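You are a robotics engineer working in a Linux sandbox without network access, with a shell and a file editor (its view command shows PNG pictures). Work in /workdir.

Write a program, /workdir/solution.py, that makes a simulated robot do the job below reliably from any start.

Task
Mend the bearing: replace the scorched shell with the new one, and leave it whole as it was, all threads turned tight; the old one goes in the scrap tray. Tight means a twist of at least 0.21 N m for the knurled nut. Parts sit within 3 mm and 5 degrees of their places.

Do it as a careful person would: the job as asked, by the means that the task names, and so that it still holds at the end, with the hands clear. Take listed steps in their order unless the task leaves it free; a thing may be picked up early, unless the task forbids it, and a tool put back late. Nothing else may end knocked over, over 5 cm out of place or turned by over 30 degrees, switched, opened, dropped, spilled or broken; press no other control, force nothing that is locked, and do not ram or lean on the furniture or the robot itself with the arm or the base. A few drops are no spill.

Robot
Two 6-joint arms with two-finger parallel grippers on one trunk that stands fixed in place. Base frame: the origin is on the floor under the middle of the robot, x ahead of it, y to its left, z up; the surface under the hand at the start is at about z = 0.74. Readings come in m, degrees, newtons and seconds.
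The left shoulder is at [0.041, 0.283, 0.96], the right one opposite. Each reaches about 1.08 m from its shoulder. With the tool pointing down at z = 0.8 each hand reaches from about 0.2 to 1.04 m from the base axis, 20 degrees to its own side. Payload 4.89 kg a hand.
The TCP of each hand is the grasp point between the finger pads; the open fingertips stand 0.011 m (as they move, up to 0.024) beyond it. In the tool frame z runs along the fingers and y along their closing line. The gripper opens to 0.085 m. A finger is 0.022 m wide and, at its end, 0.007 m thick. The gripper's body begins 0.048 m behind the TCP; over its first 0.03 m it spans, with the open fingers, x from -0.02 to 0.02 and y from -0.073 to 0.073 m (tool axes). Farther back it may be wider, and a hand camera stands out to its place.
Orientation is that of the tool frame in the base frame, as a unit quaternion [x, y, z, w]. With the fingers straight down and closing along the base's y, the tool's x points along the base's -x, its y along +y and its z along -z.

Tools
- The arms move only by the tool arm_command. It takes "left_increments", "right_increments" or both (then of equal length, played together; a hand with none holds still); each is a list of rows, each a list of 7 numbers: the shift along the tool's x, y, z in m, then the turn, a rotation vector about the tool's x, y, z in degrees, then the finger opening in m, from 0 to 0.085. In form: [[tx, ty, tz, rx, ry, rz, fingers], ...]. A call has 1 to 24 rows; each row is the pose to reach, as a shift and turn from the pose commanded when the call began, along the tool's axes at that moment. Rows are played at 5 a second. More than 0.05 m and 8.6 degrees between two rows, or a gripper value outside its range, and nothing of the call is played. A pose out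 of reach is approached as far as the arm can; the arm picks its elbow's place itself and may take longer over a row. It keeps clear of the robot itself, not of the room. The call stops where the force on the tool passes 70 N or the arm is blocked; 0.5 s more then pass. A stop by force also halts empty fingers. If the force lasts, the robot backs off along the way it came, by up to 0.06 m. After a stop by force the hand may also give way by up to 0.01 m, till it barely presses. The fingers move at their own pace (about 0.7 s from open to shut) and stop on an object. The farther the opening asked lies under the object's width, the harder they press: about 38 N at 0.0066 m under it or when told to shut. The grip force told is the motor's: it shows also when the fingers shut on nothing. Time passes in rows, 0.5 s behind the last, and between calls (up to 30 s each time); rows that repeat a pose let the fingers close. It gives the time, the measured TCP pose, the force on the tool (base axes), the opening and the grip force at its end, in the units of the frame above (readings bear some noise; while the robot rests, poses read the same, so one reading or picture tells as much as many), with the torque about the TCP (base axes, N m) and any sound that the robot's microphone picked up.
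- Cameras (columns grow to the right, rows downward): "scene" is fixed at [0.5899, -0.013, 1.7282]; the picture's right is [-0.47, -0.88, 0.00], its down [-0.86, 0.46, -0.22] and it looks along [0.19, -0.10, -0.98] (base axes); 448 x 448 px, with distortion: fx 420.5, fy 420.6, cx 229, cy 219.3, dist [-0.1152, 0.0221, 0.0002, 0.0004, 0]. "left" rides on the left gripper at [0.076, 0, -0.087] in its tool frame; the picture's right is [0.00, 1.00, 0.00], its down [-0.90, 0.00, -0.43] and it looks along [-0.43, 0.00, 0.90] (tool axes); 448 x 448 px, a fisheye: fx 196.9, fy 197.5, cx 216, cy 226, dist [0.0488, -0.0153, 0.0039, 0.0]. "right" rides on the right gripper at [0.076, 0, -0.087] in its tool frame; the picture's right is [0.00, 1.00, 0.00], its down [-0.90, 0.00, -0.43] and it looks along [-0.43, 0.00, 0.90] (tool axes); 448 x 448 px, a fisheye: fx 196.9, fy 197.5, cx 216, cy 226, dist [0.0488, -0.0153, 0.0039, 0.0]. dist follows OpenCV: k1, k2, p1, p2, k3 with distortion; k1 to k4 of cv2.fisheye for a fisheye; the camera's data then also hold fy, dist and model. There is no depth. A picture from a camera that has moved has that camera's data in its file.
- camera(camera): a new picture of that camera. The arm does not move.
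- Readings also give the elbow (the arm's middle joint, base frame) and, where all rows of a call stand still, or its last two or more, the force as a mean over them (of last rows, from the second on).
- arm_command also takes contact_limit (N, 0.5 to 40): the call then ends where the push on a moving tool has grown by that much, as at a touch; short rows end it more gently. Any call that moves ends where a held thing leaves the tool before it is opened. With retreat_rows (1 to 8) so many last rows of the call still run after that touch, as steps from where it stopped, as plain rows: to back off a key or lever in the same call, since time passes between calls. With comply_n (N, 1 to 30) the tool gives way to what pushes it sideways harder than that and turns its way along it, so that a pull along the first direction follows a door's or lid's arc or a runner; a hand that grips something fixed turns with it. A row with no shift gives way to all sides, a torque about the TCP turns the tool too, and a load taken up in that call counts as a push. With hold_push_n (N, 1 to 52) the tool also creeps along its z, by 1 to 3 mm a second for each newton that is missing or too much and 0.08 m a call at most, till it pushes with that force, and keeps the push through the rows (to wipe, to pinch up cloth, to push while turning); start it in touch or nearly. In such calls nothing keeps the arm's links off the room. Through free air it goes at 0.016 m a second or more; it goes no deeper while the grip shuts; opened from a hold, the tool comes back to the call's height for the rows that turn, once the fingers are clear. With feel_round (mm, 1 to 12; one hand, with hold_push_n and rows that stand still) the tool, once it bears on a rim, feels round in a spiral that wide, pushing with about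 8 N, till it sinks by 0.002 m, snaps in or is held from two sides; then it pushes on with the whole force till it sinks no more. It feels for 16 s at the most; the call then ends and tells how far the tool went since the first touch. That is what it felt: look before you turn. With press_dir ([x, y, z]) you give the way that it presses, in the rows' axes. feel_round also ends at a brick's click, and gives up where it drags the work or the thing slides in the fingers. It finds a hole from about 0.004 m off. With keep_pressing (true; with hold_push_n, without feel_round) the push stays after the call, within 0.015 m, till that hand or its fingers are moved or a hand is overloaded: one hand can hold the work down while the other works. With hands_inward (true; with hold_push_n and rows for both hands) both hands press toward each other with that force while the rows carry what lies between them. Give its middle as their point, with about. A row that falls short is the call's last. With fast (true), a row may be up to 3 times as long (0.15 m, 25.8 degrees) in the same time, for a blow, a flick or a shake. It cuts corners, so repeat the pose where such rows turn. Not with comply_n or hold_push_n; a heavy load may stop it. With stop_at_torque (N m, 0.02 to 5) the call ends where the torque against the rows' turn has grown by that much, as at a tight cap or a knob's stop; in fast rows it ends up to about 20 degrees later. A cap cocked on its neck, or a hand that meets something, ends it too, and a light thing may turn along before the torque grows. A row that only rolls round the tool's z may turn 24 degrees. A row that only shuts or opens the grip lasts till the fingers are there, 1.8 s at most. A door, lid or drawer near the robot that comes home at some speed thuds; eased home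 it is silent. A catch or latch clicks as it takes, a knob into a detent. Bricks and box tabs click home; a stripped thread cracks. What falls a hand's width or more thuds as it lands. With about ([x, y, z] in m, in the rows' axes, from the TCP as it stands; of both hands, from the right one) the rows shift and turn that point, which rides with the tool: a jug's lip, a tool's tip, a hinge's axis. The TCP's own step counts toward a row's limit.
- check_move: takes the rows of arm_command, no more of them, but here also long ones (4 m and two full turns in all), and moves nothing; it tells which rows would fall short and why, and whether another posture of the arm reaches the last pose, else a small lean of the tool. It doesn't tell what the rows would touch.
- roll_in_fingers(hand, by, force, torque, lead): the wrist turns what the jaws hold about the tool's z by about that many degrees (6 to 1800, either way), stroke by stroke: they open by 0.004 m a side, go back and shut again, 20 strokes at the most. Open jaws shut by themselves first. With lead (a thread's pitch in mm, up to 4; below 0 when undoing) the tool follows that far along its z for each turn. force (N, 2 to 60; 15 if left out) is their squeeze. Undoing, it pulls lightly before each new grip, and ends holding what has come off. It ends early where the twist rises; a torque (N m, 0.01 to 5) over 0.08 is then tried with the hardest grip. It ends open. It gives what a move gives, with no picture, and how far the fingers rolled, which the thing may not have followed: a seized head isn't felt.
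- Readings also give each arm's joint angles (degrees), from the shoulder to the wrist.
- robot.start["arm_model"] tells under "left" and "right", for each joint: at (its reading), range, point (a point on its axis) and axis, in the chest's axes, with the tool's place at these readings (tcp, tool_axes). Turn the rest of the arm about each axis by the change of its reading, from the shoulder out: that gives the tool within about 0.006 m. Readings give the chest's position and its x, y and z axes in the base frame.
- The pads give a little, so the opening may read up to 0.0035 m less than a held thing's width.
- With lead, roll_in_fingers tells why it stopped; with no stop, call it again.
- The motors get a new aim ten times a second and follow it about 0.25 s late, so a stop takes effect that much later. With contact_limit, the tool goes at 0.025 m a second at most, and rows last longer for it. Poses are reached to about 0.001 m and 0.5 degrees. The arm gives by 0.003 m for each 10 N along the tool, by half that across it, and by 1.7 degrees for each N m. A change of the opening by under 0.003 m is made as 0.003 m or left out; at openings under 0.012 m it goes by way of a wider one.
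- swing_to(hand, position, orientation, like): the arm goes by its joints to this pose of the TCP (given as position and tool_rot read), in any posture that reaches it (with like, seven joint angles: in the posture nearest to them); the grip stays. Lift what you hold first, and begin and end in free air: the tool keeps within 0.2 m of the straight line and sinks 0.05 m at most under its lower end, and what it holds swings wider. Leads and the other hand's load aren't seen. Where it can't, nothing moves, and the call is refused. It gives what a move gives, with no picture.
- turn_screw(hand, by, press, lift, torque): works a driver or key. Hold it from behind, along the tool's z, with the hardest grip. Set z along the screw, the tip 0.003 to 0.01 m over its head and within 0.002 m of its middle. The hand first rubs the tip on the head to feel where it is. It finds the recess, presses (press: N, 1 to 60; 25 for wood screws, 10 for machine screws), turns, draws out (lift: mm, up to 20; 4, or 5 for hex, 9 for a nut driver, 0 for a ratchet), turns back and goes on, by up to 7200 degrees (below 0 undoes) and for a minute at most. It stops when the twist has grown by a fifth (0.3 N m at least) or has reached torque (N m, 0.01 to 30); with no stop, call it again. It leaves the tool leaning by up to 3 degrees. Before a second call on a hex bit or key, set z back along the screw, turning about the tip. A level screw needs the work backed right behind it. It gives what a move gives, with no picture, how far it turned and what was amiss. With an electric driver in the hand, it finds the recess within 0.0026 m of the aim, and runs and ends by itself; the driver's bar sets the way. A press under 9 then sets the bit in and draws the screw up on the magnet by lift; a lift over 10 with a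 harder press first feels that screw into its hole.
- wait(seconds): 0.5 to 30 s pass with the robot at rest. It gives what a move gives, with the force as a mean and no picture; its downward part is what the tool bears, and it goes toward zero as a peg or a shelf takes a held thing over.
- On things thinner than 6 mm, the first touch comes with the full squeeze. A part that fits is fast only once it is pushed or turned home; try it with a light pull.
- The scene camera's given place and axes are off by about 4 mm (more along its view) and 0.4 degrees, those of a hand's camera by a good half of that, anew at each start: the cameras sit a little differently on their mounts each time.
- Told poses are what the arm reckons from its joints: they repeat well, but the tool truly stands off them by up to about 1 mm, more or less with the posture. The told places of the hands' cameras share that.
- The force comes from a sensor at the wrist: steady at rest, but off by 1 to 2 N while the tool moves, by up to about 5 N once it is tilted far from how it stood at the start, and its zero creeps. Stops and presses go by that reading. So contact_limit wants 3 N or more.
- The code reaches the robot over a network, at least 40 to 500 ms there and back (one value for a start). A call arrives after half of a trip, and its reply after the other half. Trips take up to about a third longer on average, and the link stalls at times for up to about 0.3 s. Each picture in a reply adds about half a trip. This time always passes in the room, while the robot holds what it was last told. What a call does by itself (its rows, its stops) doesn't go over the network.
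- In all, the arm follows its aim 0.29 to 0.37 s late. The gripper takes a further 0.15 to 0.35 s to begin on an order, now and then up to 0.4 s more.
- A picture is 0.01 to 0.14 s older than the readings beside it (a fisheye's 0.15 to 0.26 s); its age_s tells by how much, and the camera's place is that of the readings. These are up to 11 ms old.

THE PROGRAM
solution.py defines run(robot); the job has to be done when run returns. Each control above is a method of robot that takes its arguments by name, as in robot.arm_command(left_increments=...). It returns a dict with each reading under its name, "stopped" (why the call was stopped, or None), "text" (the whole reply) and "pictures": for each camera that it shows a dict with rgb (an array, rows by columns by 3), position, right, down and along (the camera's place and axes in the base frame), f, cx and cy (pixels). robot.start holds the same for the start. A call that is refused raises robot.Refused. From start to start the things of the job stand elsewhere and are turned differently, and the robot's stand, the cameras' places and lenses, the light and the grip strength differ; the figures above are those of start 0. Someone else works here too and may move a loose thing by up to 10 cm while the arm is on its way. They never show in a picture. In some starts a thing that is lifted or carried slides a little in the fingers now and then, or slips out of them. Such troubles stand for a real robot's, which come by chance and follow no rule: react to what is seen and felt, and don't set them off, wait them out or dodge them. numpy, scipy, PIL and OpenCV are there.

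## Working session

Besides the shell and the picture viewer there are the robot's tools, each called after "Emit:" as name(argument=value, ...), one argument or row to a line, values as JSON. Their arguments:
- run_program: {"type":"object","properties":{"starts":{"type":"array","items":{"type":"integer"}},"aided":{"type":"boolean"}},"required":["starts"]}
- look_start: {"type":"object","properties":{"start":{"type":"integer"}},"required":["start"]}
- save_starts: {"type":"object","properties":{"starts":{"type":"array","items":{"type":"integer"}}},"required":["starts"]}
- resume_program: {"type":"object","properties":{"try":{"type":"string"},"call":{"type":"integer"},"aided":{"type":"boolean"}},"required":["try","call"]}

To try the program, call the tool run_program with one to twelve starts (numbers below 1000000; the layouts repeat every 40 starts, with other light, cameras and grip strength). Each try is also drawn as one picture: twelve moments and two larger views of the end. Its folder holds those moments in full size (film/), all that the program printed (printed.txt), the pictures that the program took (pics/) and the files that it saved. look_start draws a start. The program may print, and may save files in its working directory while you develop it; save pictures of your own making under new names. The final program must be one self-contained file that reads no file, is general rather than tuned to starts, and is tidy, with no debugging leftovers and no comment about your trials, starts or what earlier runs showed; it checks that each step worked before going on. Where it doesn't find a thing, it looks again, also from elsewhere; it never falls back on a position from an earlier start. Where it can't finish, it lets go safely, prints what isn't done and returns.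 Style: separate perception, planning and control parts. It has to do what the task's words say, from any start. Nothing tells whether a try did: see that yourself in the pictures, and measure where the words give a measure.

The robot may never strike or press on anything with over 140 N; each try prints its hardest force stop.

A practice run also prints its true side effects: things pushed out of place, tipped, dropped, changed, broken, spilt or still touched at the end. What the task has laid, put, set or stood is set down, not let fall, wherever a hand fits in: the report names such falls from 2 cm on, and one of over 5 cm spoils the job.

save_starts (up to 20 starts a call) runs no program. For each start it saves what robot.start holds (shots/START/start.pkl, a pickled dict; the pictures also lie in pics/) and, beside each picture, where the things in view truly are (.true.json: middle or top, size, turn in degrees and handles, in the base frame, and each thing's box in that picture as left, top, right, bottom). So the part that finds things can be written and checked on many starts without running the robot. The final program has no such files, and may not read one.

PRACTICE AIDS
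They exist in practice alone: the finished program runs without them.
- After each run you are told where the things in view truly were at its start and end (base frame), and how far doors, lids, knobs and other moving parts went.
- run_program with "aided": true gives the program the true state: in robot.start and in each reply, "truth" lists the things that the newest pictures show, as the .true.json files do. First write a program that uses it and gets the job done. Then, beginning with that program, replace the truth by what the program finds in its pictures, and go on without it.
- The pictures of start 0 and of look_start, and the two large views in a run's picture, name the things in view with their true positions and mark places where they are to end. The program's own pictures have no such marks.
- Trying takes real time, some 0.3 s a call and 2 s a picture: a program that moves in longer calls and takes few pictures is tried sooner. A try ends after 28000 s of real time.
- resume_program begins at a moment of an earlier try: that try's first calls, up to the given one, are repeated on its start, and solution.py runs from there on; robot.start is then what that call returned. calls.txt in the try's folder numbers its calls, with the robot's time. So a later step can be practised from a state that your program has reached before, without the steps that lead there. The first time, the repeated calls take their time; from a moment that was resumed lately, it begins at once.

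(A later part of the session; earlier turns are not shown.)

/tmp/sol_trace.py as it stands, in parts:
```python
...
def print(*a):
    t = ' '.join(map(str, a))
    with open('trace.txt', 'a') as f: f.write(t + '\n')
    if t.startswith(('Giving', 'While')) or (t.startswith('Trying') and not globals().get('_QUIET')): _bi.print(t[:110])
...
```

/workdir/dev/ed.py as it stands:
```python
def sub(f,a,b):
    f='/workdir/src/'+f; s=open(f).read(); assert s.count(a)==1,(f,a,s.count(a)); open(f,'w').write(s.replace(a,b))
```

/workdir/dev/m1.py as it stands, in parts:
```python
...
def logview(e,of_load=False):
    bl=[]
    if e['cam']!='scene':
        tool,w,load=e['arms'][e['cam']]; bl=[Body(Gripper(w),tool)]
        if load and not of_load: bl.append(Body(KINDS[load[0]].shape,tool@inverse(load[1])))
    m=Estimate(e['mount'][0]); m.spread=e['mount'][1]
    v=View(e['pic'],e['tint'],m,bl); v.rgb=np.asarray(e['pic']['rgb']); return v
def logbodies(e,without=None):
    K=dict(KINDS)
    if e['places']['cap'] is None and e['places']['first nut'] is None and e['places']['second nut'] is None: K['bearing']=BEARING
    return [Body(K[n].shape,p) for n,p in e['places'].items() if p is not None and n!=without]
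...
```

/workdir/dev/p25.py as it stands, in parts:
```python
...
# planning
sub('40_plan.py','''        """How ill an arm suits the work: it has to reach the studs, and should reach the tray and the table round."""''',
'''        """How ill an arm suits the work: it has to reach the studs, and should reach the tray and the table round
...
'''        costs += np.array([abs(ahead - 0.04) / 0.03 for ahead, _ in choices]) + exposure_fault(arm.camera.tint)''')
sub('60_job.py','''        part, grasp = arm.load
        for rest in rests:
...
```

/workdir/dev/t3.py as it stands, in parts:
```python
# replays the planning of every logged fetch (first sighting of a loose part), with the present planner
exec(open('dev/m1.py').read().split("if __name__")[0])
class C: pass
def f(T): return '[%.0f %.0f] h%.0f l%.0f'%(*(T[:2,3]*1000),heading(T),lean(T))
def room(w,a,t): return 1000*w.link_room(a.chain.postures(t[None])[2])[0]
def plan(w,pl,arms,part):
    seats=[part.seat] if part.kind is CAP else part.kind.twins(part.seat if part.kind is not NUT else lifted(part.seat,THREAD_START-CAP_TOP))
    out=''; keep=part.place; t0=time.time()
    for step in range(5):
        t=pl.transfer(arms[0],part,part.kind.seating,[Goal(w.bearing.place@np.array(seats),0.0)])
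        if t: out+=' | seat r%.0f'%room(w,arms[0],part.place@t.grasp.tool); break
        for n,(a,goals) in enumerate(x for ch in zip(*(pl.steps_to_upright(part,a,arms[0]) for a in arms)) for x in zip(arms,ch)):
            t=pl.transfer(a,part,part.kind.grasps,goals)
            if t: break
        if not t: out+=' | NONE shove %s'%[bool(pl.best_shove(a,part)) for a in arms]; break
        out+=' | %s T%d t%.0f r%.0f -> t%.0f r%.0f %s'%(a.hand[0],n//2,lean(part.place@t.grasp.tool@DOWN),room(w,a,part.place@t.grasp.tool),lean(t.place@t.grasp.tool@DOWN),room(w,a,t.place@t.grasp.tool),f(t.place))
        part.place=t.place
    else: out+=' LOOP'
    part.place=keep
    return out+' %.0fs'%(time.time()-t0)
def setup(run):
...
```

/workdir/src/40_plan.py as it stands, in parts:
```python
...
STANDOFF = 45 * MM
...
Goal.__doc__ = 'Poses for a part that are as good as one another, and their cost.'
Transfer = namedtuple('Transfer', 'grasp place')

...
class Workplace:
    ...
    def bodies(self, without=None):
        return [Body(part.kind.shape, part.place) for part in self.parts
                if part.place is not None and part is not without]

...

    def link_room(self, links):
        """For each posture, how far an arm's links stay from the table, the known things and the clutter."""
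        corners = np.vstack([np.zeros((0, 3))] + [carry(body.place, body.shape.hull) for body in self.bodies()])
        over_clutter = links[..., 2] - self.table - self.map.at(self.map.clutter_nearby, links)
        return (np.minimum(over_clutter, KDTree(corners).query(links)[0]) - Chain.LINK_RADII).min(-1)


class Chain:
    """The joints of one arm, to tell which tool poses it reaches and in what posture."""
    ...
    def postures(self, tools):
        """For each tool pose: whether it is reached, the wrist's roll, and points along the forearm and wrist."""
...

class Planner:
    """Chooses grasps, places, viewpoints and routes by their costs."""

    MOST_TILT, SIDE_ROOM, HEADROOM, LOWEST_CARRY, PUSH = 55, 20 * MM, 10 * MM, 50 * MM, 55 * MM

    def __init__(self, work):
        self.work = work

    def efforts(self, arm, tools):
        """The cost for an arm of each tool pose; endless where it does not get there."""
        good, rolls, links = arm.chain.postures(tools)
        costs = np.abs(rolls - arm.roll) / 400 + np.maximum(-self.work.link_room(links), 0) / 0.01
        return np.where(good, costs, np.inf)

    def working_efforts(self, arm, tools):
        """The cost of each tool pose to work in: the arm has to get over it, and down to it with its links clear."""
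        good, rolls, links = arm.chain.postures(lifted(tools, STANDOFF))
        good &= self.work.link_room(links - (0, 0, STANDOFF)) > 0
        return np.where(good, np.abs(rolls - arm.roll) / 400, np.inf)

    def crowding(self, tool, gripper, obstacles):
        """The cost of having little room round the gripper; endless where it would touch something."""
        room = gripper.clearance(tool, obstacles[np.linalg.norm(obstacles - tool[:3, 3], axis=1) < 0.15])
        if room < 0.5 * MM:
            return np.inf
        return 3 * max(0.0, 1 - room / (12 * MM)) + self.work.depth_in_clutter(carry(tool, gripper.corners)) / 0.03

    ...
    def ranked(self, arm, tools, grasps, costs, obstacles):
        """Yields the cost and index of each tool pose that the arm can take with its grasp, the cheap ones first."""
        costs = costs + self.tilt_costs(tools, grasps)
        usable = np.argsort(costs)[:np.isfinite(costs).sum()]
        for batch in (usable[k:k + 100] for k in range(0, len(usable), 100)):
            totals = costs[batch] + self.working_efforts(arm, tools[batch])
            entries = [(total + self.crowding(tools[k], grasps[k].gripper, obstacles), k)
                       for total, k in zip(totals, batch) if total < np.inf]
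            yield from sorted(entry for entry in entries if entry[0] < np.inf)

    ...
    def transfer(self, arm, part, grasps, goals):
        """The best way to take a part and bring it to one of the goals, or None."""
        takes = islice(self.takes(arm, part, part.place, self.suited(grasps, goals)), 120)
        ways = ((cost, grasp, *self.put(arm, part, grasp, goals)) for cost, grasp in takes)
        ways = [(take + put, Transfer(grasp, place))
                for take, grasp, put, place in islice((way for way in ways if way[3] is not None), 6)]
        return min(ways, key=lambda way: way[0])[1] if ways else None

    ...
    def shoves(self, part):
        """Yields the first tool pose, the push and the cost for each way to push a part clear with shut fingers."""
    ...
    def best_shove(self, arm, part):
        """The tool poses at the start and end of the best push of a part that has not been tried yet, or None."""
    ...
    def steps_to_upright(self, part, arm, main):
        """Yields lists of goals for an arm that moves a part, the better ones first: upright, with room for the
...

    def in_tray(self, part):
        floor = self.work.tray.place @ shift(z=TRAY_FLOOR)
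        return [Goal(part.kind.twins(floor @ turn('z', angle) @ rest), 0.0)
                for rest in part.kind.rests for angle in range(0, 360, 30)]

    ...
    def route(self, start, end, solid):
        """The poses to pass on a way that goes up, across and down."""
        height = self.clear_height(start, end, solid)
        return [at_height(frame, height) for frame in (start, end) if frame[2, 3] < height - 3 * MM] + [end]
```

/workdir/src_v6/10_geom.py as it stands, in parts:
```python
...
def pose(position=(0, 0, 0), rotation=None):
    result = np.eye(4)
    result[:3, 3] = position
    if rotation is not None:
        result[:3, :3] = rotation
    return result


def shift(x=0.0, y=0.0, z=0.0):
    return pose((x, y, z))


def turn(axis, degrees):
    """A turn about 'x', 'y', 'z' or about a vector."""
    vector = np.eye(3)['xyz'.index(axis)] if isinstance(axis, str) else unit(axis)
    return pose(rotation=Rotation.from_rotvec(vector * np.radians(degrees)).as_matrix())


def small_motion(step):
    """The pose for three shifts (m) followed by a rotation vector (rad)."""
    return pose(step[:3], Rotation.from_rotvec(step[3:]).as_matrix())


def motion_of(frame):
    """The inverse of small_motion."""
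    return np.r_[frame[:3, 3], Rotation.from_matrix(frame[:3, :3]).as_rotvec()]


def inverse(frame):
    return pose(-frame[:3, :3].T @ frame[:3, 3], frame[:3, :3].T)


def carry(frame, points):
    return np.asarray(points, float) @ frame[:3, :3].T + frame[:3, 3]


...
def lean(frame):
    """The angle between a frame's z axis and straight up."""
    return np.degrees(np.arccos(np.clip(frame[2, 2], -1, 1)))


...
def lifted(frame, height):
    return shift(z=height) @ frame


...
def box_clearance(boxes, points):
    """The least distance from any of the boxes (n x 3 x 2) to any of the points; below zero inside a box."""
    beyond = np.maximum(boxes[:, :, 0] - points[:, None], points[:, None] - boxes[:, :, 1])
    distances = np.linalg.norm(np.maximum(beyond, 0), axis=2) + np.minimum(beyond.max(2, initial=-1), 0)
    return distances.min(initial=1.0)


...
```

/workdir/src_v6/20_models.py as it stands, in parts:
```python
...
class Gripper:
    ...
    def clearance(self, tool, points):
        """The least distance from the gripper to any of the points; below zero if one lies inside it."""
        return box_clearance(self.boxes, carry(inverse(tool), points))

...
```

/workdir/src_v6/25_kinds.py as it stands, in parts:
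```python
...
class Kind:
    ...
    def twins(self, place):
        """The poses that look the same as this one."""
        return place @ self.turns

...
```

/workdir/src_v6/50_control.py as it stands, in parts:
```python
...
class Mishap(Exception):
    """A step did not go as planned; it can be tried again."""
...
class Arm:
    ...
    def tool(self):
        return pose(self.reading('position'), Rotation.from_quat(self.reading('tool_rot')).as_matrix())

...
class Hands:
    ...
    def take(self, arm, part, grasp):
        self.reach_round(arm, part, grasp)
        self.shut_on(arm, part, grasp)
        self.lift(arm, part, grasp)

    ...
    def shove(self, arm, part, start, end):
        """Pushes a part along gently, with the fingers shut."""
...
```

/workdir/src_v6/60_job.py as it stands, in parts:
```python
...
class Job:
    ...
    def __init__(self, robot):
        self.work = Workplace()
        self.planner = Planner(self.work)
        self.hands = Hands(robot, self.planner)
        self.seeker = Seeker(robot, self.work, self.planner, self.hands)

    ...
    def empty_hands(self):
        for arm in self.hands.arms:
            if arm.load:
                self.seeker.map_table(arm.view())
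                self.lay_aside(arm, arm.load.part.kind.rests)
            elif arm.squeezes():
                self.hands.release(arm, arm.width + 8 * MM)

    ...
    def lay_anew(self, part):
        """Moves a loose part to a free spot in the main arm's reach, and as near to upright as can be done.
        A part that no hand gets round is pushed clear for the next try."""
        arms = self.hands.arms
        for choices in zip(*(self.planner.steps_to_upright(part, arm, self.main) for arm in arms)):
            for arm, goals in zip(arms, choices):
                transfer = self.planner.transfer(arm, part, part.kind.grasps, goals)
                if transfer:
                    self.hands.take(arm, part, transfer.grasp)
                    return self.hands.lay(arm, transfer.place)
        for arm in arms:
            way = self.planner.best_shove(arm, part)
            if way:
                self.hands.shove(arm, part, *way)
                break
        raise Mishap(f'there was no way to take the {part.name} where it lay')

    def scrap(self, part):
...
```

```bash
cat /tmp/o1 /tmp/o2 | sort | grep -v "l0  | seat r[0-9]* [0-9]*s$" | cut -c1-230
```

```text
012_start10 13 new shell [865 -195] h-1 l0  | l T0 t30 r54 -> t30 r67 [676 -130] h-90 l0 | seat r98 4s
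012_start10 14 new shell [865 -197] h-1 l0  | l T0 t30 r54 -> t30 r67 [676 -130] h-90 l0 | seat r98 4s
012_start10 22 cap [733 55] h-162 l128  | NONE shove [True, True] 11s
012_start10 30 cap [733 54] h-162 l128  | NONE shove [True, True] 10s
012_start10 39 cap [733 55] h-162 l128  | NONE shove [True, True] 12s
012_start10 42 cap [733 55] h-162 l129  | NONE shove [True, True] 10s
012_start10 46 cap [734 53] h-162 l90  | l T1 t0 r80 -> t0 r127 [698 -160] h-90 l90 | l T0 t40 r75 -> t50 r47 [676 50] h90 l0 | seat r93 9s
012_start10 51 cap [731 59] h-161 l29  | seat r93 0s
012_start13 12 first nut [724 16] h-117 l90  | l T1 t47 r64 -> t1 r89 [895 140] h-20 l44 | l T0 t1 r86 -> t45 r38 [706 50] h-30 l0 | seat r60 112s
012_start13 19 new shell [738 -59] h144 l0  | l T0 t0 r58 -> t0 r97 [676 65] h90 l0 | seat r97 7s
012_start13 21 new shell [682 96] h127 l180  | l T1 t45 r51 -> t45 r61 [676 -41] h61 l90 | l T0 t45 r40 -> t45 r61 [676 65] h-150 l0 | seat r97 16s
012_start13 22 new shell [711 -77] h39 l90  | l T1 t0 r67 -> t0 r99 [664 73] h30 l90 | l T0 t45 r45 -> t45 r66 [916 215] h-90 l0 | seat r98 18s
012_start13 23 new shell [709 -78] h41 l90  | l T1 t0 r68 -> t0 r99 [664 73] h30 l90 | l T0 t45 r45 -> t45 r66 [916 215] h-90 l0 | seat r98 17s
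012_start13 24 new shell [709 -78] h50 l90  | l T1 t0 r68 -> t0 r99 [664 73] h30 l90 | l T0 t45 r45 -> t45 r66 [916 215] h-90 l0 | seat r98 19s
012_start13 25 new shell [709 -78] h35 l90  | l T1 t0 r68 -> t0 r99 [664 73] h30 l90 | l T0 t45 r45 -> t45 r66 [916 215] h-90 l0 | seat r98 19s
012_start13 26 new shell [710 -78] h31 l90  | l T1 t0 r68 -> t0 r99 [664 73] h30 l90 | l T0 t45 r45 -> t45 r66 [916 215] h-90 l0 | seat r98 19s
012_start13 27 new shell [709 -78] h33 l90  | l T1 t0 r68 -> t0 r99 [664 73] h30 l90 | l T0 t45 r45 -> t45 r66 [916 215] h-90 l0 | seat r98 20s
012_start13 28 new shell [710 -78] h33 l90  | l T1 t0 r68 -> t0 r99 [664 73] h30 l90 | l T0 t45 r45 -> t45 r66 [916 215] h-90 l0 | seat r98 22s
012_start13 29 new shell [709 -78] h22 l90  | l T1 t0 r68 -> t0 r99 [664 73] h30 l90 | l T0 t45 r45 -> t45 r66 [916 215] h-90 l0 | seat r98 23s
012_start13 31 new shell [737 -117] h127 l102  | l T1 t21 r68 -> t0 r87 [714 53] h150 l90 | l T0 t45 r58 -> t45 r66 [916 215] h0 l0 | seat r98 23s
012_start13 32 new shell [710 -78] h120 l90  | l T1 t0 r86 -> t0 r87 [714 53] h150 l90 | l T0 t45 r58 -> t45 r66 [916 215] h0 l0 | seat r98 21s
012_start13 33 new shell [709 -78] h119 l90  | l T1 t0 r86 -> t0 r87 [714 53] h150 l90 | l T0 t45 r58 -> t45 r66 [916 215] h0 l0 | seat r98 21s
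012_start13 34 new shell [706 -72] h120 l90  | l T1 t0 r88 -> t0 r87 [714 53] h150 l90 | l T0 t45 r58 -> t45 r66 [916 215] h0 l0 | seat r98 20s
012_start13 35 new shell [710 -78] h120 l90  | l T1 t0 r86 -> t0 r87 [714 53] h150 l90 | l T0 t45 r58 -> t45 r66 [916 215] h0 l0 | seat r98 22s
012_start13 36 new shell [710 -78] h120 l90  | l T1 t0 r86 -> t0 r87 [714 53] h150 l90 | l T0 t45 r58 -> t45 r66 [916 215] h0 l0 | seat r98 15s
012_start13 37 new shell [709 -79] h120 l90  | l T1 t0 r86 -> t0 r87 [714 53] h150 l90 | l T0 t45 r58 -> t45 r66 [916 215] h0 l0 | seat r98 16s
012_start13 38 new shell [709 -78] h120 l90  | l T1 t0 r86 -> t0 r87 [714 53] h150 l90 | l T0 t45 r58 -> t45 r66 [916 215] h0 l0 | seat r98 19s
012_start13 8 first nut [718 10] h-70 l13  | seat r58 2s
012_start16 11 second nut [831 69] h40 l5  | seat r41 2s
012_start16 18 new shell [690 -206] h-51 l20  | seat r98 0s
012_start16 24 cap [738 76] h-89 l20  | seat r80 0s
012_start17 31 first nut [823 3] h60 l17  | l T0 t2 r93 -> t15 r73 [720 -86] h-45 l0 | seat r64 40s
012_start17 49 first nut [662 -710] h6 l73  | r T1 t17 r36 -> t46 r39 [699 -71] h0 l44 | l T0 t1 r69 -> t45 r38 [705 -11] h-30 l0 | seat r54 138s
012_start18 11 second nut [720 38] h20 l49  | l T0 t15 r71 -> t45 r37 [721 -85] h-15 l0 | seat r64 30s
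012_start18 13 cap [677 -130] h174 l90  | l T0 t40 r39 -> t50 r44 [676 155] h90 l0 | seat r93 3s
012_start18 21 new shell [787 -216] h11 l0  | l T0 t30 r78 -> t30 r63 [916 185] h0 l0 | seat r98 4s
012_start18 26 new shell [785 -217] h11 l18  | seat r98 0s
012_start18 27 new shell [777 -220] h4 l0  | l T0 t15 r88 -> t15 r91 [916 185] h0 l0 | seat r98 5s
012_start18 34 cap [677 -129] h174 l90  | l T0 t40 r39 -> t50 r67 [691 -10] h120 l0 | seat r86 3s
012_start18 35 cap [677 -129] h174 l90  | l T0 t40 r39 -> t50 r67 [691 -10] h120 l0 | seat r86 3s
012_start18 36 cap [677 -129] h174 l90  | l T0 t40 r39 -> t50 r67 [691 -10] h120 l0 | seat r86 3s
012_start18 37 cap [677 -129] h174 l90  | l T0 t40 r39 -> t50 r67 [691 -10] h120 l0 | seat r86 3s
012_start18 38 cap [677 -129] h174 l90  | l T0 t40 r39 -> t50 r67 [691 -10] h120 l0 | seat r86 3s
012_start18 39 cap [677 -129] h174 l90  | l T0 t40 r39 -> t50 r67 [691 -10] h120 l0 | seat r86 3s
012_start18 40 cap [677 -129] h174 l90  | l T0 t40 r39 -> t50 r67 [691 -10] h120 l0 | seat r86 4s
012_start18 41 cap [677 -129] h174 l90  | l T0 t40 r39 -> t50 r67 [691 -10] h120 l0 | seat r86 4s
012_start18 42 cap [677 -129] h174 l90  | l T0 t40 r39 -> t50 r67 [691 -10] h120 l0 | seat r86 4s
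012_start4 14 cap [739 9] h-112 l90  | NONE shove [True, True] 30s
012_start4 15 cap [739 9] h-112 l90  | NONE shove [True, True] 32s
012_start4 16 cap [739 9] h-112 l90  | NONE shove [True, True] 32s
012_start4 17 cap [739 9] h-112 l90  | NONE shove [True, True] 28s
012_start4 18 cap [739 9] h-112 l90  | NONE shove [True, True] 31s
012_start4 19 cap [739 9] h-112 l90  | NONE shove [True, True] 29s
012_start4 20 cap [739 9] h-112 l90  | NONE shove [True, True] 41s
012_start4 21 cap [739 9] h-112 l90  | NONE shove [True, True] 38s
012_start4 22 cap [739 9] h-112 l90  | NONE shove [True, True] 38s
012_start4 6 cap [739 9] h-112 l90  | NONE shove [True, True] 37s
012_start9 14 new shell [712 -214] h-129 l23  | l T0 t16 r80 -> t15 r83 [676 -55] h0 l0 | seat r87 6s
012_start9 16 new shell [704 -223] h24 l19  | l T0 t9 r86 -> t15 r106 [676 -55] h90 l0 | seat r87 6s
012_start9 17 new shell [678 109] h88 l0  | l T0 t0 r82 -> t0 r74 [676 -55] h90 l0 | seat r87 5s
013_start60 9 new shell [787 -294] h118 l0  | l T0 t30 r43 -> t30 r91 [660 -9] h180 l0 | seat r90 8s
013_start62 9 new shell [744 -71] h127 l0  | l T0 t0 r44 -> t0 r25 [899 125] h90 l0 | seat r41 7s
013_start63 9 new shell [710 -4] h88 l0  | l T0 t0 r52 -> t0 r88 [675 80] h90 l0 | seat r98 4s
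013_start66 10 new shell [753 -247] h107 l17  | l T0 t13 r90 -> t30 r101 [705 -9] h180 l0 | seat r68 6s
013_start69 20 second nut [735 62] h179 l180  | l T1 t45 r36 -> t45 r66 [686 109] h150 l90 | l T0 t45 r38 -> t45 r67 [900 131] h60 l0 | seat r68 102s
013_start69 24 second nut [708 94] h152 l90  | l T0 t45 r55 -> t45 r68 [900 131] h90 l0 | seat r68 26s
013_start69 7 second nut [735 62] h176 l180  | l T1 t45 r36 -> t45 r45 [675 49] h0 l90 | l T0 t45 r58 -> t45 r38 [705 101] h150 l0 | seat r67 99s
013_start71 10 new shell [737 -95] h95 l21  | seat r60 0s
013_start72 10 new shell [715 36] h57 l0  | l T0 t0 r58 -> t0 r65 [885 94] h30 l0 | seat r76 6s
013_start73 11 new shell [677 -297] h2 l0  | l T0 t15 r88 -> t15 r98 [675 -147] h-90 l0 | seat r98 6s
013_start73 9 new shell [766 -257] h-1 l0  | l T0 t30 r90 -> t30 r72 [675 -147] h-90 l0 | seat r98 6s
013_start75 9 new shell [860 -120] h171 l0  | l T0 t15 r50 -> t15 r84 [705 -9] h180 l0 | seat r68 6s
013_start76 9 new shell [864 -57] h-3 l0  | l T0 t15 r35 -> t15 r83 [915 205] h0 l0 | seat r98 5s
014_start20 11 second nut [747 51] h32 l90  | l T1 t15 r69 -> t0 r76 [713 -68] h-90 l90 | l T0 t45 r44 -> t45 r49 [705 52] h-105 l0 | seat r67 139s
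014_start20 16 new shell [789 -296] h118 l0  | l T0 t30 r47 -> t30 r54 [675 -113] h90 l0 | seat r98 6s
014_start20 18 new shell [838 -329] h122 l0  | r T0 t0 r15 -> t0 r75 [720 -83] h120 l0 | seat r75 7s
014_start20 19 new shell [836 -329] h125 l0  | r T0 t0 r15 -> t0 r75 [720 -83] h120 l0 | seat r75 6s
014_start20 7 first nut [753 -115] h-166 l180  | l T1 t45 r38 -> t45 r45 [709 44] h-30 l90 | l T0 t45 r67 -> t45 r38 [720 -98] h120 l0 | seat r68 139s
014_start22 18 new shell [745 -70] h127 l0  | l T0 t0 r44 -> t0 r96 [675 -129] h90 l0 | seat r98 6s
014_start26 21 new shell [751 -248] h-74 l17  | l T0 t13 r90 -> t30 r98 [690 -24] h0 l0 | seat r74 4s
014_start26 22 new shell [733 -196] h104 l0  | l T0 t0 r92 -> t0 r69 [690 -24] h0 l0 | seat r74 7s
014_start26 29 cap [860 12] h123 l118  | NONE shove [True, True] 29s
014_start26 31 cap [860 12] h123 l118  | NONE shove [True, True] 33s
014_start26 33 cap [860 12] h123 l118  | NONE shove [True, True] 36s
014_start26 35 cap [860 12] h123 l118  | NONE shove [True, True] 27s
014_start26 37 cap [860 12] h123 l118  | NONE shove [True, True] 33s
014_start26 39 cap [860 12] h123 l118  | NONE shove [True, True] 29s
014_start26 41 cap [860 12] h123 l118  | NONE shove [True, True] 28s
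014_start26 43 cap [860 11] h123 l118  | NONE shove [True, True] 29s
014_start32 15 new shell [715 39] h57 l0  | l T0 t0 r68 -> t0 r98 [660 111] h90 l0 | seat r98 6s
014_start32 20 new shell [688 57] h-123 l90  | l T0 t45 r62 -> t45 r47 [675 -144] h90 l0 | seat r98 4s
014_start32 31 first nut [793 -125] h67 l44  | l T0 t1 r52 -> t45 r38 [705 51] h-15 l0 | seat r67 38s
023_start2 10 new shell [565 -51] h88 l0  | r T0 t15 r72 -> t15 r104 [880 -79] h-30 l0 | seat r98 7s
```

```bash
cd /workdir; kill -- -$(cat /tmp/bash_jobs.1000/acf9ce9cee86/pid) 2>/dev/null; cat > /tmp/e3.py <<'E'
exec(open('/workdir/dev/ed.py').read())
sub('40_plan.py','''    def link_room(self, links):
        """For each posture, how far an arm's links stay from the table, the known things and the clutter."""
        corners = np.vstack([np.zeros((0, 3))] + [carry(body.place, body.shape.hull) for body in self.bodies()])
        over_clutter = links[..., 2] - self.table - self.map.at(self.map.clutter_nearby, links)
        return (np.minimum(over_clutter, KDTree(corners).query(links)[0]) - Chain.LINK_RADII).min(-1)
''','''    def links_clear(self, links):
        """For each posture, whether an arm's links stay clear of the table and the known things."""
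        corners = np.vstack([np.zeros((0, 3))] + [carry(body.place, body.shape.hull) for body in self.bodies()])
        return (np.minimum(links[..., 2] - self.table, KDTree(corners).query(links)[0]) > Chain.LINK_RADII).all(-1)

    def links_in_clutter(self, links):
        """For each posture, how deep an arm's links come into the room that unknown things may take."""
        tops = self.table + self.map.at(self.map.clutter_nearby, links)
        return np.maximum(tops + Chain.LINK_RADII - links[..., 2], 0).max(-1)
''')
s=open('/workdir/src/40_plan.py').read()
a=s.index('class Planner:'); b=s.index('    def crowding(')
s=s[:a]+'''class Planner:
    """Chooses grasps, places, viewpoints and routes by their costs. Where unknown things may stand is only an
    estimate: a wary planner keeps the arms' links out of that room altogether, any other as far as it can."""

    MOST_TILT, SIDE_ROOM, HEADROOM, LOWEST_CARRY, PUSH = 55, 20 * MM, 10 * MM, 50 * MM, 55 * MM

    def __init__(self, work, wary=False):
        self.work, self.wary = work, wary

    def efforts(self, arm, tools, rise=0.0):
        """The cost for an arm of each tool pose; endless where it does not get there from this much above."""
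        good, rolls, links = arm.chain.postures(lifted(tools, rise))
        links = links - (0, 0, rise)
        depths = self.work.links_in_clutter(links)
        good &= self.work.links_clear(links) & ((depths == 0) | (not self.wary))
        return np.where(good, np.abs(rolls - arm.roll) / 400 + depths / 0.01, np.inf)

'''+s[b:]
open('/workdir/src/40_plan.py','w').write(s)
sub('40_plan.py','self.working_efforts(arm, tools[batch])','self.efforts(arm, tools[batch], STANDOFF)')
sub('40_plan.py','''    def in_tray(self, part):''','''    def transfer_to_upright(self, arms, part):
        """The transfer that brings a part nearest to upright, by the first arm rather than the other, or None."""
        for choices in zip(*(self.steps_to_upright(part, arm, arms[0]) for arm in arms)):
            for arm, goals in zip(arms, choices):
                transfer = self.transfer(arm, part, part.kind.grasps, goals)
                if transfer:
                    return transfer
        return None

    def in_tray(self, part):''')
sub('40_plan.py',"Transfer = namedtuple('Transfer', 'grasp place')","Transfer = namedtuple('Transfer', 'arm grasp place')")
sub('40_plan.py',"Transfer(grasp, place))","Transfer(arm, grasp, place))")
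sub('60_job.py','''        arms = self.hands.arms
        for choices in zip(*(self.planner.steps_to_upright(part, arm, self.main) for arm in arms)):
            for arm, goals in zip(arms, choices):
                transfer = self.planner.transfer(arm, part, part.kind.grasps, goals)
                if transfer:
                    self.hands.take(arm, part, transfer.grasp)
                    return self.hands.lay(arm, transfer.place)
        for arm in arms:
            way = self.planner.best_shove(arm, part)
            if way:
                self.hands.shove(arm, part, *way)
                break
        raise Mishap(f'there was no way to take the {part.name} where it lay')
''','''        for planner in self.planners:
            transfer = planner.transfer_to_upright(self.hands.arms, part)
            if transfer:
                self.hands.take(transfer.arm, part, transfer.grasp)
                return self.hands.lay(transfer.arm, transfer.place)
            for arm in self.hands.arms:
                way = planner.best_shove(arm, part)
                if way:
                    self.hands.shove(arm, part, *way)
                    raise Mishap(f'the {part.name} had to be pushed clear')
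        raise Mishap(f'there was no way to take the {part.name} where it lay')
''')
sub('60_job.py','''        for arm in self.hands.arms:
            transfer = self.planner.transfer(arm, part, part.kind.grasps, self.planner.in_tray(part))
''','''        for planner, arm in product(self.planners, self.hands.arms):
            transfer = planner.transfer(arm, part, part.kind.grasps, planner.in_tray(part))
''')
sub('60_job.py','''        self.planner = Planner(self.work)
''','''        self.planner = Planner(self.work)
        self.planners = Planner(self.work, wary=True), self.planner
''')
E
python3 /tmp/e3.py; python3 - <<'E'
s=open('/workdir/dev/t3.py').read()
s=s.replace("def room(w,a,t): return 1000*w.link_room(a.chain.postures(t[None])[2])[0]","def room(w,a,t): return -1000*w.links_in_clutter(a.chain.postures(t[None])[2])[0]")
s=s.replace("""        for n,(a,goals) in enumerate(x for ch in zip(*(pl.steps_to_upright(part,a,arms[0]) for a in arms)) for x in zip(arms,ch)):
            t=pl.transfer(a,part,part.kind.grasps,goals)
            if t: break
""","""        for n,p in enumerate((Planner(w,True),pl)):
            t=p.transfer_to_upright(arms,part)
            if t: a=t.arm; break
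""").replace("a.hand[0],n//2,","a.hand[0],n,").replace("%s T%d","%s P%d")
open('/workdir/dev/t3.py','w').write(s)
E
export OMP_NUM_THREADS=1 OPENBLAS_NUM_THREADS=1; python3 -m cProfile -s cumtime dev/t3.py runs/013_start69 2>&1 | head -50 | cut -c1-200
```

```text
013_start69 7 second nut [735 62] h176 l180  | l P0 t45 r-0 -> t45 r-0 [675 49] h0 l90 | l P0 t45 r-0 -> t45 r-0 [705 101] h150 l0 | seat r-0 116s
013_start69 11 new shell [665 -154] h164 l0  | seat r-0 0s
013_start69 20 second nut [735 62] h179 l180  | l P0 t45 r-0 -> t45 r-0 [686 109] h150 l90 | l P0 t45 r-0 -> t45 r-0 [900 131] h60 l0 | seat r-0 114s
013_start69 24 second nut [708 94] h152 l90  | l P0 t45 r-0 -> t45 r-0 [900 131] h90 l0 | seat r-0 27s
         14192152 function calls (14176069 primitive calls) in 268.611 seconds

   Ordered by: cumulative time

   ncalls  tottime  percall  cumtime  percall filename:lineno(function)
    405/1    0.007    0.000  268.637  268.637 {built-in method builtins.exec}
        1    0.009    0.009  268.637  268.637 t3.py:1(<module>)
        4    0.002    0.000  256.912   64.228 t3.py:6(plan)
        5    0.001    0.000  250.016   50.003 40_plan.py:306(transfer_to_upright)
       24    0.013    0.001  241.168   10.049 40_plan.py:293(steps_to_upright)
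     1980    0.647    0.000  235.157    0.119 40_plan.py:177(ranked)
     1165    0.006    0.000  235.127    0.202 {built-in method builtins.next}
     1892    0.253    0.000  224.320    0.119 40_plan.py:187(takes)
       14    0.017    0.001  222.583   15.899 40_plan.py:288(handy)
    27350    9.951    0.000  214.784    0.008 40_plan.py:154(crowding)
    30312    0.405    0.000  193.348    0.006 20_models.py:43(clearance)
    30312   68.571    0.002  187.754    0.006 10_geom.py:90(box_clearance)
   691770  119.956    0.000  119.956    0.000 {method 'reduce' of 'numpy.ufunc' objects}
    74695    0.288    0.000   76.762    0.001 {method 'max' of 'numpy.ndarray' objects}
    74711    0.140    0.000   76.474    0.001 _methods.py:41(_amax)
    71776   11.353    0.000   52.467    0.001 _linalg.py:2623(norm)
      976    0.085    0.000   25.701    0.026 40_plan.py:146(efforts)
      990    4.311    0.004   21.004    0.021 40_plan.py:118(postures)
       22    1.010    0.046   18.444    0.838 40_plan.py:262(spots)
       18    0.002    0.000   15.590    0.866 40_plan.py:201(transfer)
       62    0.000    0.000   14.424    0.233 40_plan.py:206(<genexpr>)
       62    0.001    0.000   14.424    0.233 40_plan.py:204(<genexpr>)
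       44    0.018    0.000   12.664    0.288 40_plan.py:194(put)
    24500    6.073    0.000   12.039    0.000 35_find.py:253(at)
    17820    6.033    0.000    9.593    0.001 40_plan.py:106(forward)
       33    0.290    0.009    8.830    0.268 40_plan.py:245(reaches_over)
        1    0.001    0.001    6.662    6.662 <string>:1(<module>)
        1    0.000    0.000    5.924    5.924 25_kinds.py:1(<module>)
        8    0.001    0.000    5.902    0.738 25_kinds.py:74(__init__)
       22    0.176    0.008    5.343    0.243 25_kinds.py:13(grasps_across)
    71952    5.033    0.000    5.122    0.000 10_geom.py:38(carry)
    87900    0.183    0.000    4.780    0.000 fromnumeric.py:51(_wrapfunc)
    23422    0.777    0.000    4.756    0.000 40_plan.py:71(depth_in_clutter)
    43690    0.418    0.000    4.603    0.000 fromnumeric.py:2241(clip)
      976    0.089    0.000    4.526    0.005 40_plan.py:76(links_clear)
    43662    0.099    0.000    4.001    0.000 {method 'clip' of 'numpy.ndarray' objects}
    43690    3.265    0.000    3.902    0.000 _methods.py:98(_clip)
      976    3.484    0.004    3.554    0.004 _kdtree.py:363(query)
        2    0.001    0.000    3.220    1.610 25_kinds.py:32(shell_grasps)
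   459433    0.349    0.000    2.954    0.000 {method 'min' of 'numpy.ndarray' objects}
   459449    0.193    0.000    2.606    0.000 _methods.py:45(_amin)
```

```bash
cd /workdir; cat > /tmp/e4.py <<'E'
exec(open('/workdir/dev/ed.py').read())
sub('10_geom.py','''    beyond = np.maximum(boxes[:, :, 0] - points[:, None], points[:, None] - boxes[:, :, 1])
    distances = np.linalg.norm(np.maximum(beyond, 0), axis=2) + np.minimum(beyond.max(2, initial=-1), 0)
''','''    columns = np.ascontiguousarray(points.T)
    beyond = np.maximum(boxes[:, :, :1] - columns, columns - boxes[:, :, 1:])
    distances = np.sqrt((np.maximum(beyond, 0) ** 2).sum(1)) + np.minimum(beyond.max(1), 0)
''')
E
python3 /tmp/e4.py; export OMP_NUM_THREADS=1 OPENBLAS_NUM_THREADS=1; python3 dev/t3.py runs/013_start69 runs/031_start1002 2>&1 | head -50 | cut -c1-220
```

```text
013_start69 7 second nut [735 62] h176 l180  | l P0 t45 r-0 -> t45 r-0 [675 49] h0 l90 | l P0 t45 r-0 -> t45 r-0 [705 101] h150 l0 | seat r-0 37s
013_start69 11 new shell [665 -154] h164 l0  | seat r-0 0s
013_start69 20 second nut [735 62] h179 l180  | l P0 t45 r-0 -> t45 r-0 [686 109] h150 l90 | l P0 t45 r-0 -> t45 r-0 [900 131] h60 l0 | seat r-0 39s
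013_start69 24 second nut [708 94] h152 l90  | l P0 t45 r-0 -> t45 r-0 [900 131] h90 l0 | seat r-0 10s
031_start1002 9 new shell [565 -53] h89 l0  | r P0 t15 r-0 -> t15 r-0 [895 -111] h0 l0 | seat r-0 3s
031_start1002 11 new shell [567 -82] h1 l180  | r P0 t0 r-0 -> t0 r-0 [895 -111] h0 l180 | r P0 t45 r-0 -> t45 r-0 [745 -140] h90 l90 | r P0 t45 r-0 -> t45 r-0 [895 -111] h0 l0 | seat r-0 29s
031_start1002 13 new shell [745 -126] h-0 l180  | r P0 t0 r-0 -> t0 r-0 [880 -96] h60 l180 | r P0 t45 r-0 -> t45 r-0 [745 -140] h90 l90 | r P0 t45 r-0 -> t45 r-0 [880 -96] h60 l0 | seat r-0 20s
031_start1002 15 new shell [745 -126] h-0 l180  | r P0 t0 r-0 -> t0 r-0 [880 -96] h60 l180 | r P0 t45 r-0 -> t45 r-0 [745 -140] h90 l90 | r P0 t45 r-0 -> t45 r-0 [880 -96] h60 l0 | seat r-0 20s
031_start1002 17 new shell [683 98] h91 l90  | r P0 t0 r-0 -> t0 r-0 [745 159] h180 l90 | r P0 t45 r-0 -> t45 r-0 [745 -126] h0 l0 | seat r-0 9s
031_start1002 18 new shell [745 -127] h-0 l0  | seat r-0 0s
```

```bash
cd /workdir; cat > dev/t4.py <<'E'
# random rests near the bearing; true clearance from the leaflet along the planned ways
exec(open('dev/t3.py').read().split("if __name__")[0].replace("__name__","'x'"))
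run,count=sys.argv[1],int(sys.argv[2]); L,w,pl,arms=setup(run); s=int(run.split('start')[1])%40
def tent(c,yaw): return carry(shift(*c)@turn('z',yaw),[(u,s*0.0965*(1-v),0.74+0.265*v) for u in np.linspace(-.21,.21,60) for v in np.linspace(0,1,40) for s in (1,-1)])
T={2:tent((0.617,0.235),14),28:tent((0.816,0.189),-42)}.get(s); TT=T is not None and KDTree(T)
k0=next(k for k,e in enumerate(L) if e.get('part')=='new shell')
for k,e in enumerate(L[:k0+1]): w.map.add(logview(e),logbodies(e if k else L[1]),e['table'])
e=L[k0]; w.table=e['table']; w.bearing.kind=HOUSING
for p in w.parts: p.place=e['places'][p.name]
rng=np.random.default_rng(int(sys.argv[3]) if len(sys.argv)>3 else 0)
def true_room(a,grasp,part,t0,t1):
    if T is None: return ''
    solid=np.vstack([grasp.gripper.corners,carry(inverse(grasp.tool),part.kind.shape.hull)])
    pts=[t0]+pl.route(lifted(t0,0.005),lifted(t1,STANDOFF),solid)+[t1]; tools=[]
    for p,q in zip(pts,pts[1:]):
        m=motion_of(inverse(p)@q)*(0,0,0,1,1,1)
        tools+=[pose(x*(q[:3,3]-p[:3,3]))@p@small_motion(x*m) for x in np.linspace(0,1,6)]
    tools=np.array(tools); g,_,l=a.chain.postures(tools)
    lk=(TT.query(l[g])[0]-Chain.LINK_RADII).min(); gr=min(grasp.gripper.clearance(t,T) for t in tools)
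    return ' (links %.0f grip %.0f)%s'%(lk*1000,gr*1000,' HIT' if lk<-0.02 or gr<0 else '')
for n in range(count):
    part=[w.new_shell,w.new_shell,w.cap,w.nuts[0]][n%4]; keep=part.place
    while True:
        rest=part.kind.rests[rng.integers(len(part.kind.rests))]
        place=shift(*(w.bearing.place[:2,3]+rng.uniform(-.22,.22,2)),w.table)@turn('z',rng.uniform(0,360))@rest
        if w.map.at(w.map.room(w.bodies(part)),carry(place,part.kind.shape.hull)).min()>0.004: break
    part.place=place; out='%s %s'%(part.name,f(place)); t0=time.time()
    seats=[part.seat] if part.kind is CAP else part.kind.twins(part.seat if part.kind is not NUT else lifted(part.seat,THREAD_START-CAP_TOP))
    for step in range(6):
        t=pl.transfer(arms[0],part,part.kind.seating,[Goal(w.bearing.place@np.array(seats),0.0)])
        if t: out+=' | seat'+true_room(t.arm,t.grasp,part,part.place@t.grasp.tool,t.place@t.grasp.tool); break
        way=None
        for m,p in enumerate((Planner(w,True),pl)):
            t=p.transfer_to_upright(arms,part)
            if t: break
            way=next((x for x in (p.best_shove(a,part) for a in arms) if x),None)
            if way: break
        if way: out+=' | shove P%d'%m; part.shoves.append(way[0]); part.place=pose(0.7*(way[1][:3,3]-way[0][:3,3]))@part.place; continue
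        if not t: out+=' | NONE'; break
        out+=' | %s P%d t%.0f->t%.0f l%.0f'%(t.arm.hand[0],m,lean(part.place@t.grasp.tool@DOWN),lean(t.place@t.grasp.tool@DOWN),lean(t.place))+true_room(t.arm,t.grasp,part,part.place@t.grasp.tool,t.place@t.grasp.tool)
        part.place=t.place
    else: out+=' LOOP'
    part.place=keep; part.shoves=[]
    print(out,'%.0fs'%(time.time()-t0),flush=True)
E
export OMP_NUM_THREADS=1 OPENBLAS_NUM_THREADS=1; (timeout 560 python3 dev/t4.py runs/031_start1002 32 > /tmp/o1 2>&1 & timeout 560 python3 dev/t4.py runs/011_start28 32 > /tmp/o2 2>&1; wait); cut -c1-250 /tmp/o1; echo; cut -c1-250 /tmp/o2
```

```text
Traceback (most recent call last):
  File "/workdir/dev/t4.py", line 2, in <module>
    exec(open('dev/t3.py').read().split("if __name__")[0].replace("__name__","'x'"))
    ~~~~^^^^^^^^^^^^^^^^^^^^^^^^^^^^^^^^^^^^^^^^^^^^^^^^^^^^^^^^^^^^^^^^^^^^^^^^^^^^
  File "<string>", line 2
    exec(open('dev/m1.py').read().split("
                                        ^
SyntaxError: unterminated string literal (detected at line 2)

Traceback (most recent call last):
  File "/workdir/dev/t4.py", line 2, in <module>
    exec(open('dev/t3.py').read().split("if __name__")[0].replace("__name__","'x'"))
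    ~~~~^^^^^^^^^^^^^^^^^^^^^^^^^^^^^^^^^^^^^^^^^^^^^^^^^^^^^^^^^^^^^^^^^^^^^^^^^^^^
  File "<string>", line 2
    exec(open('dev/m1.py').read().split("
                                        ^
SyntaxError: unterminated string literal (detected at line 2)
```

```bash
cd /workdir; sed -i "2s/.*/exec(open('dev\/t3.py').read())/" dev/t4.py; export OMP_NUM_THREADS=1 OPENBLAS_NUM_THREADS=1; (timeout 560 python3 dev/t4.py runs/031_start1002 32 > /tmp/o1 2>&1 & timeout 560 python3 dev/t4.py runs/011_start28 32 > /tmp/o2 2>&1; wait); cut -c1-250 /tmp/o1; echo; cut -c1-250 /tmp/o2
```

```text
new shell [388 181] h12 l90 | r P0 t45->t45 l0 (links 24 grip -9) HIT | seat (links 132 grip 89) 2s
new shell [687 83] h140 l90 | r P0 t0->t0 l90 (links 63 grip 8) | r P0 t45->t45 l0 (links 137 grip 128) | seat (links 132 grip 89) 6s
cap [556 -104] h33 l90 | r P0 t45->t45 l0 (links 328 grip 241) | seat (links 137 grip 109) 1s
first nut [518 77] h72 l90 | r P0 t15->t15 l90 (links 54 grip 4) | r P0 t45->t45 l0 (links 219 grip 174) | seat (links 130 grip 87) 28s
new shell [713 102] h-24 l0 | seat (links 55 grip 15) 0s
new shell [811 -145] h-10 l180 | r P0 t45->t45 l90 (links 67 grip 53) | r P0 t45->t45 l0 (links 280 grip 184) | seat (links 132 grip 89) 8s
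cap [533 -126] h-43 l165 | r P0 t21->t21 l165 (links 233 grip 179) | r P0 t15->t15 l165 (links 247 grip 204) | r P0 t15->t15 l165 (links 247 grip 204) | r P0 t15->t15 l165 (links 247 grip 204) | r P0 t15->t15 l165 (links 247 grip 204) | r P0 t15->t15
first nut [680 96] h60 l90 | r P0 t0->t0 l90 (links 44 grip 11) | r P0 t45->t45 l0 (links 219 grip 174) | seat (links 130 grip 87) 31s
new shell [791 126] h-30 l0 | seat (links 51 grip 4) 0s
new shell [825 -130] h-13 l180 | r P0 t45->t45 l90 (links 67 grip 53) | r P0 t45->t45 l0 (links 280 grip 184) | seat (links 132 grip 89) 5s
cap [753 93] h106 l128 | shove P0 | shove P0 | shove P0 | NONE 23s
first nut [640 -153] h-24 l90 | r P0 t45->t45 l0 (links 295 grip 204) | seat (links 130 grip 87) 7s
new shell [413 89] h-155 l90 | r P0 t0->t0 l90 (links -0 grip -11) HIT | r P0 t45->t45 l0 (links 145 grip 137) | seat (links 132 grip 89) 6s
new shell [415 89] h118 l90 | r P0 t15->t15 l90 (links 26 grip 4) | r P0 t45->t45 l0 (links 145 grip 137) | seat (links 132 grip 89) 6s
cap [806 -140] h-176 l128 | r P0 t39->t0 l90 (links 151 grip 148) | r P0 t40->t50 l0 (links 132 grip 123) | seat (links 137 grip 109) 5s
first nut [396 -135] h-42 l44 | r P0 t1->t45 l0 (links 201 grip 172) | seat (links 130 grip 87) 7s
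new shell [635 -113] h-159 l0 | seat (links 132 grip 89) 0s
new shell [395 103] h-102 l180 | r P0 t45->t45 l90 (links 84 grip -2) HIT | r P0 t45->t45 l0 (links 137 grip 128) | seat (links 132 grip 89) 6s
cap [758 -139] h-149 l165 | r P0 t15->t15 l165 (links 265 grip 204) | r P0 t15->t15 l165 (links 247 grip 204) | r P0 t15->t15 l165 (links 247 grip 204) | r P0 t15->t15 l165 (links 247 grip 204) | r P0 t15->t15 l165 (links 247 grip 204) | r P0 t15->t1
first nut [805 105] h-7 l44 | r P0 t1->t45 l0 (links 73 grip 31) | seat (links 130 grip 87) 8s
new shell [836 160] h-80 l90 | shove P0 | r P0 t45->t45 l0 (links 39 grip 6) | seat (links 132 grip 89) 15s
new shell [817 85] h-169 l0 | seat (links 95 grip 53) 0s
cap [474 -159] h-178 l0 | seat (links 137 grip 109) 0s
first nut [670 87] h21 l180 | r P0 t45->t45 l90 (links 105 grip 34) | r P0 t45->t45 l0 (links 126 grip 115) | seat (links 130 grip 87) 30s
new shell [651 107] h53 l180 | r P0 t15->t15 l180 (links 56 grip 2) | r P0 t45->t45 l90 (links 364 grip 274) | r P0 t45->t45 l0 (links 137 grip 128) | seat (links 132 grip 89) 21s
new shell [687 -85] h-50 l90 | r P0 t45->t45 l0 (links 263 grip 201) | seat (links 132 grip 89) 2s
cap [393 101] h143 l165 | r P0 t21->t21 l165 (links 37 grip -1) HIT | r P0 t15->t15 l165 (links 247 grip 204) | r P0 t15->t15 l165 (links 247 grip 204) | r P0 t15->t15 l165 (links 247 grip 204) | r P0 t15->t15 l165 (links 247 grip 204) | r P0 t15->t1
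first nut [743 -157] h-135 l180 | r P0 t0->t0 l180 (links 207 grip 164) | r P0 t45->t45 l90 (links 218 grip 173) | r P0 t45->t45 l0 (links 126 grip 115) | seat (links 130 grip 87) 95s
new shell [762 -136] h-91 l90 | r P0 t45->t45 l0 (links 221 grip 226) | seat (links 132 grip 89) 2s
new shell [791 130] h71 l180 | r P0 t45->t45 l90 (links 115 grip 23) | r P0 t45->t45 l0 (links 137 grip 128) | seat (links 132 grip 89) 7s
cap [541 -137] h147 l90 | r P0 t0->t0 l90 (links 220 grip 170) | r P0 t40->t50 l0 (links 141 grip 134) | seat (links 137 grip 109) 5s
first nut [828 167] h44 l180 | r P0 t30->t30 l180 (links 83 grip 7) | r P0 t45->t45 l90 (links 218 grip 173) | r P0 t45->t45 l0 (links 126 grip 115) | seat (links 130 grip 87) 82s

Traceback (most recent call last):
  File "/workdir/dev/t4.py", line 6, in <module>
    k0=next(k for k,e in enumerate(L) if e.get('part')=='new shell')
StopIteration
```

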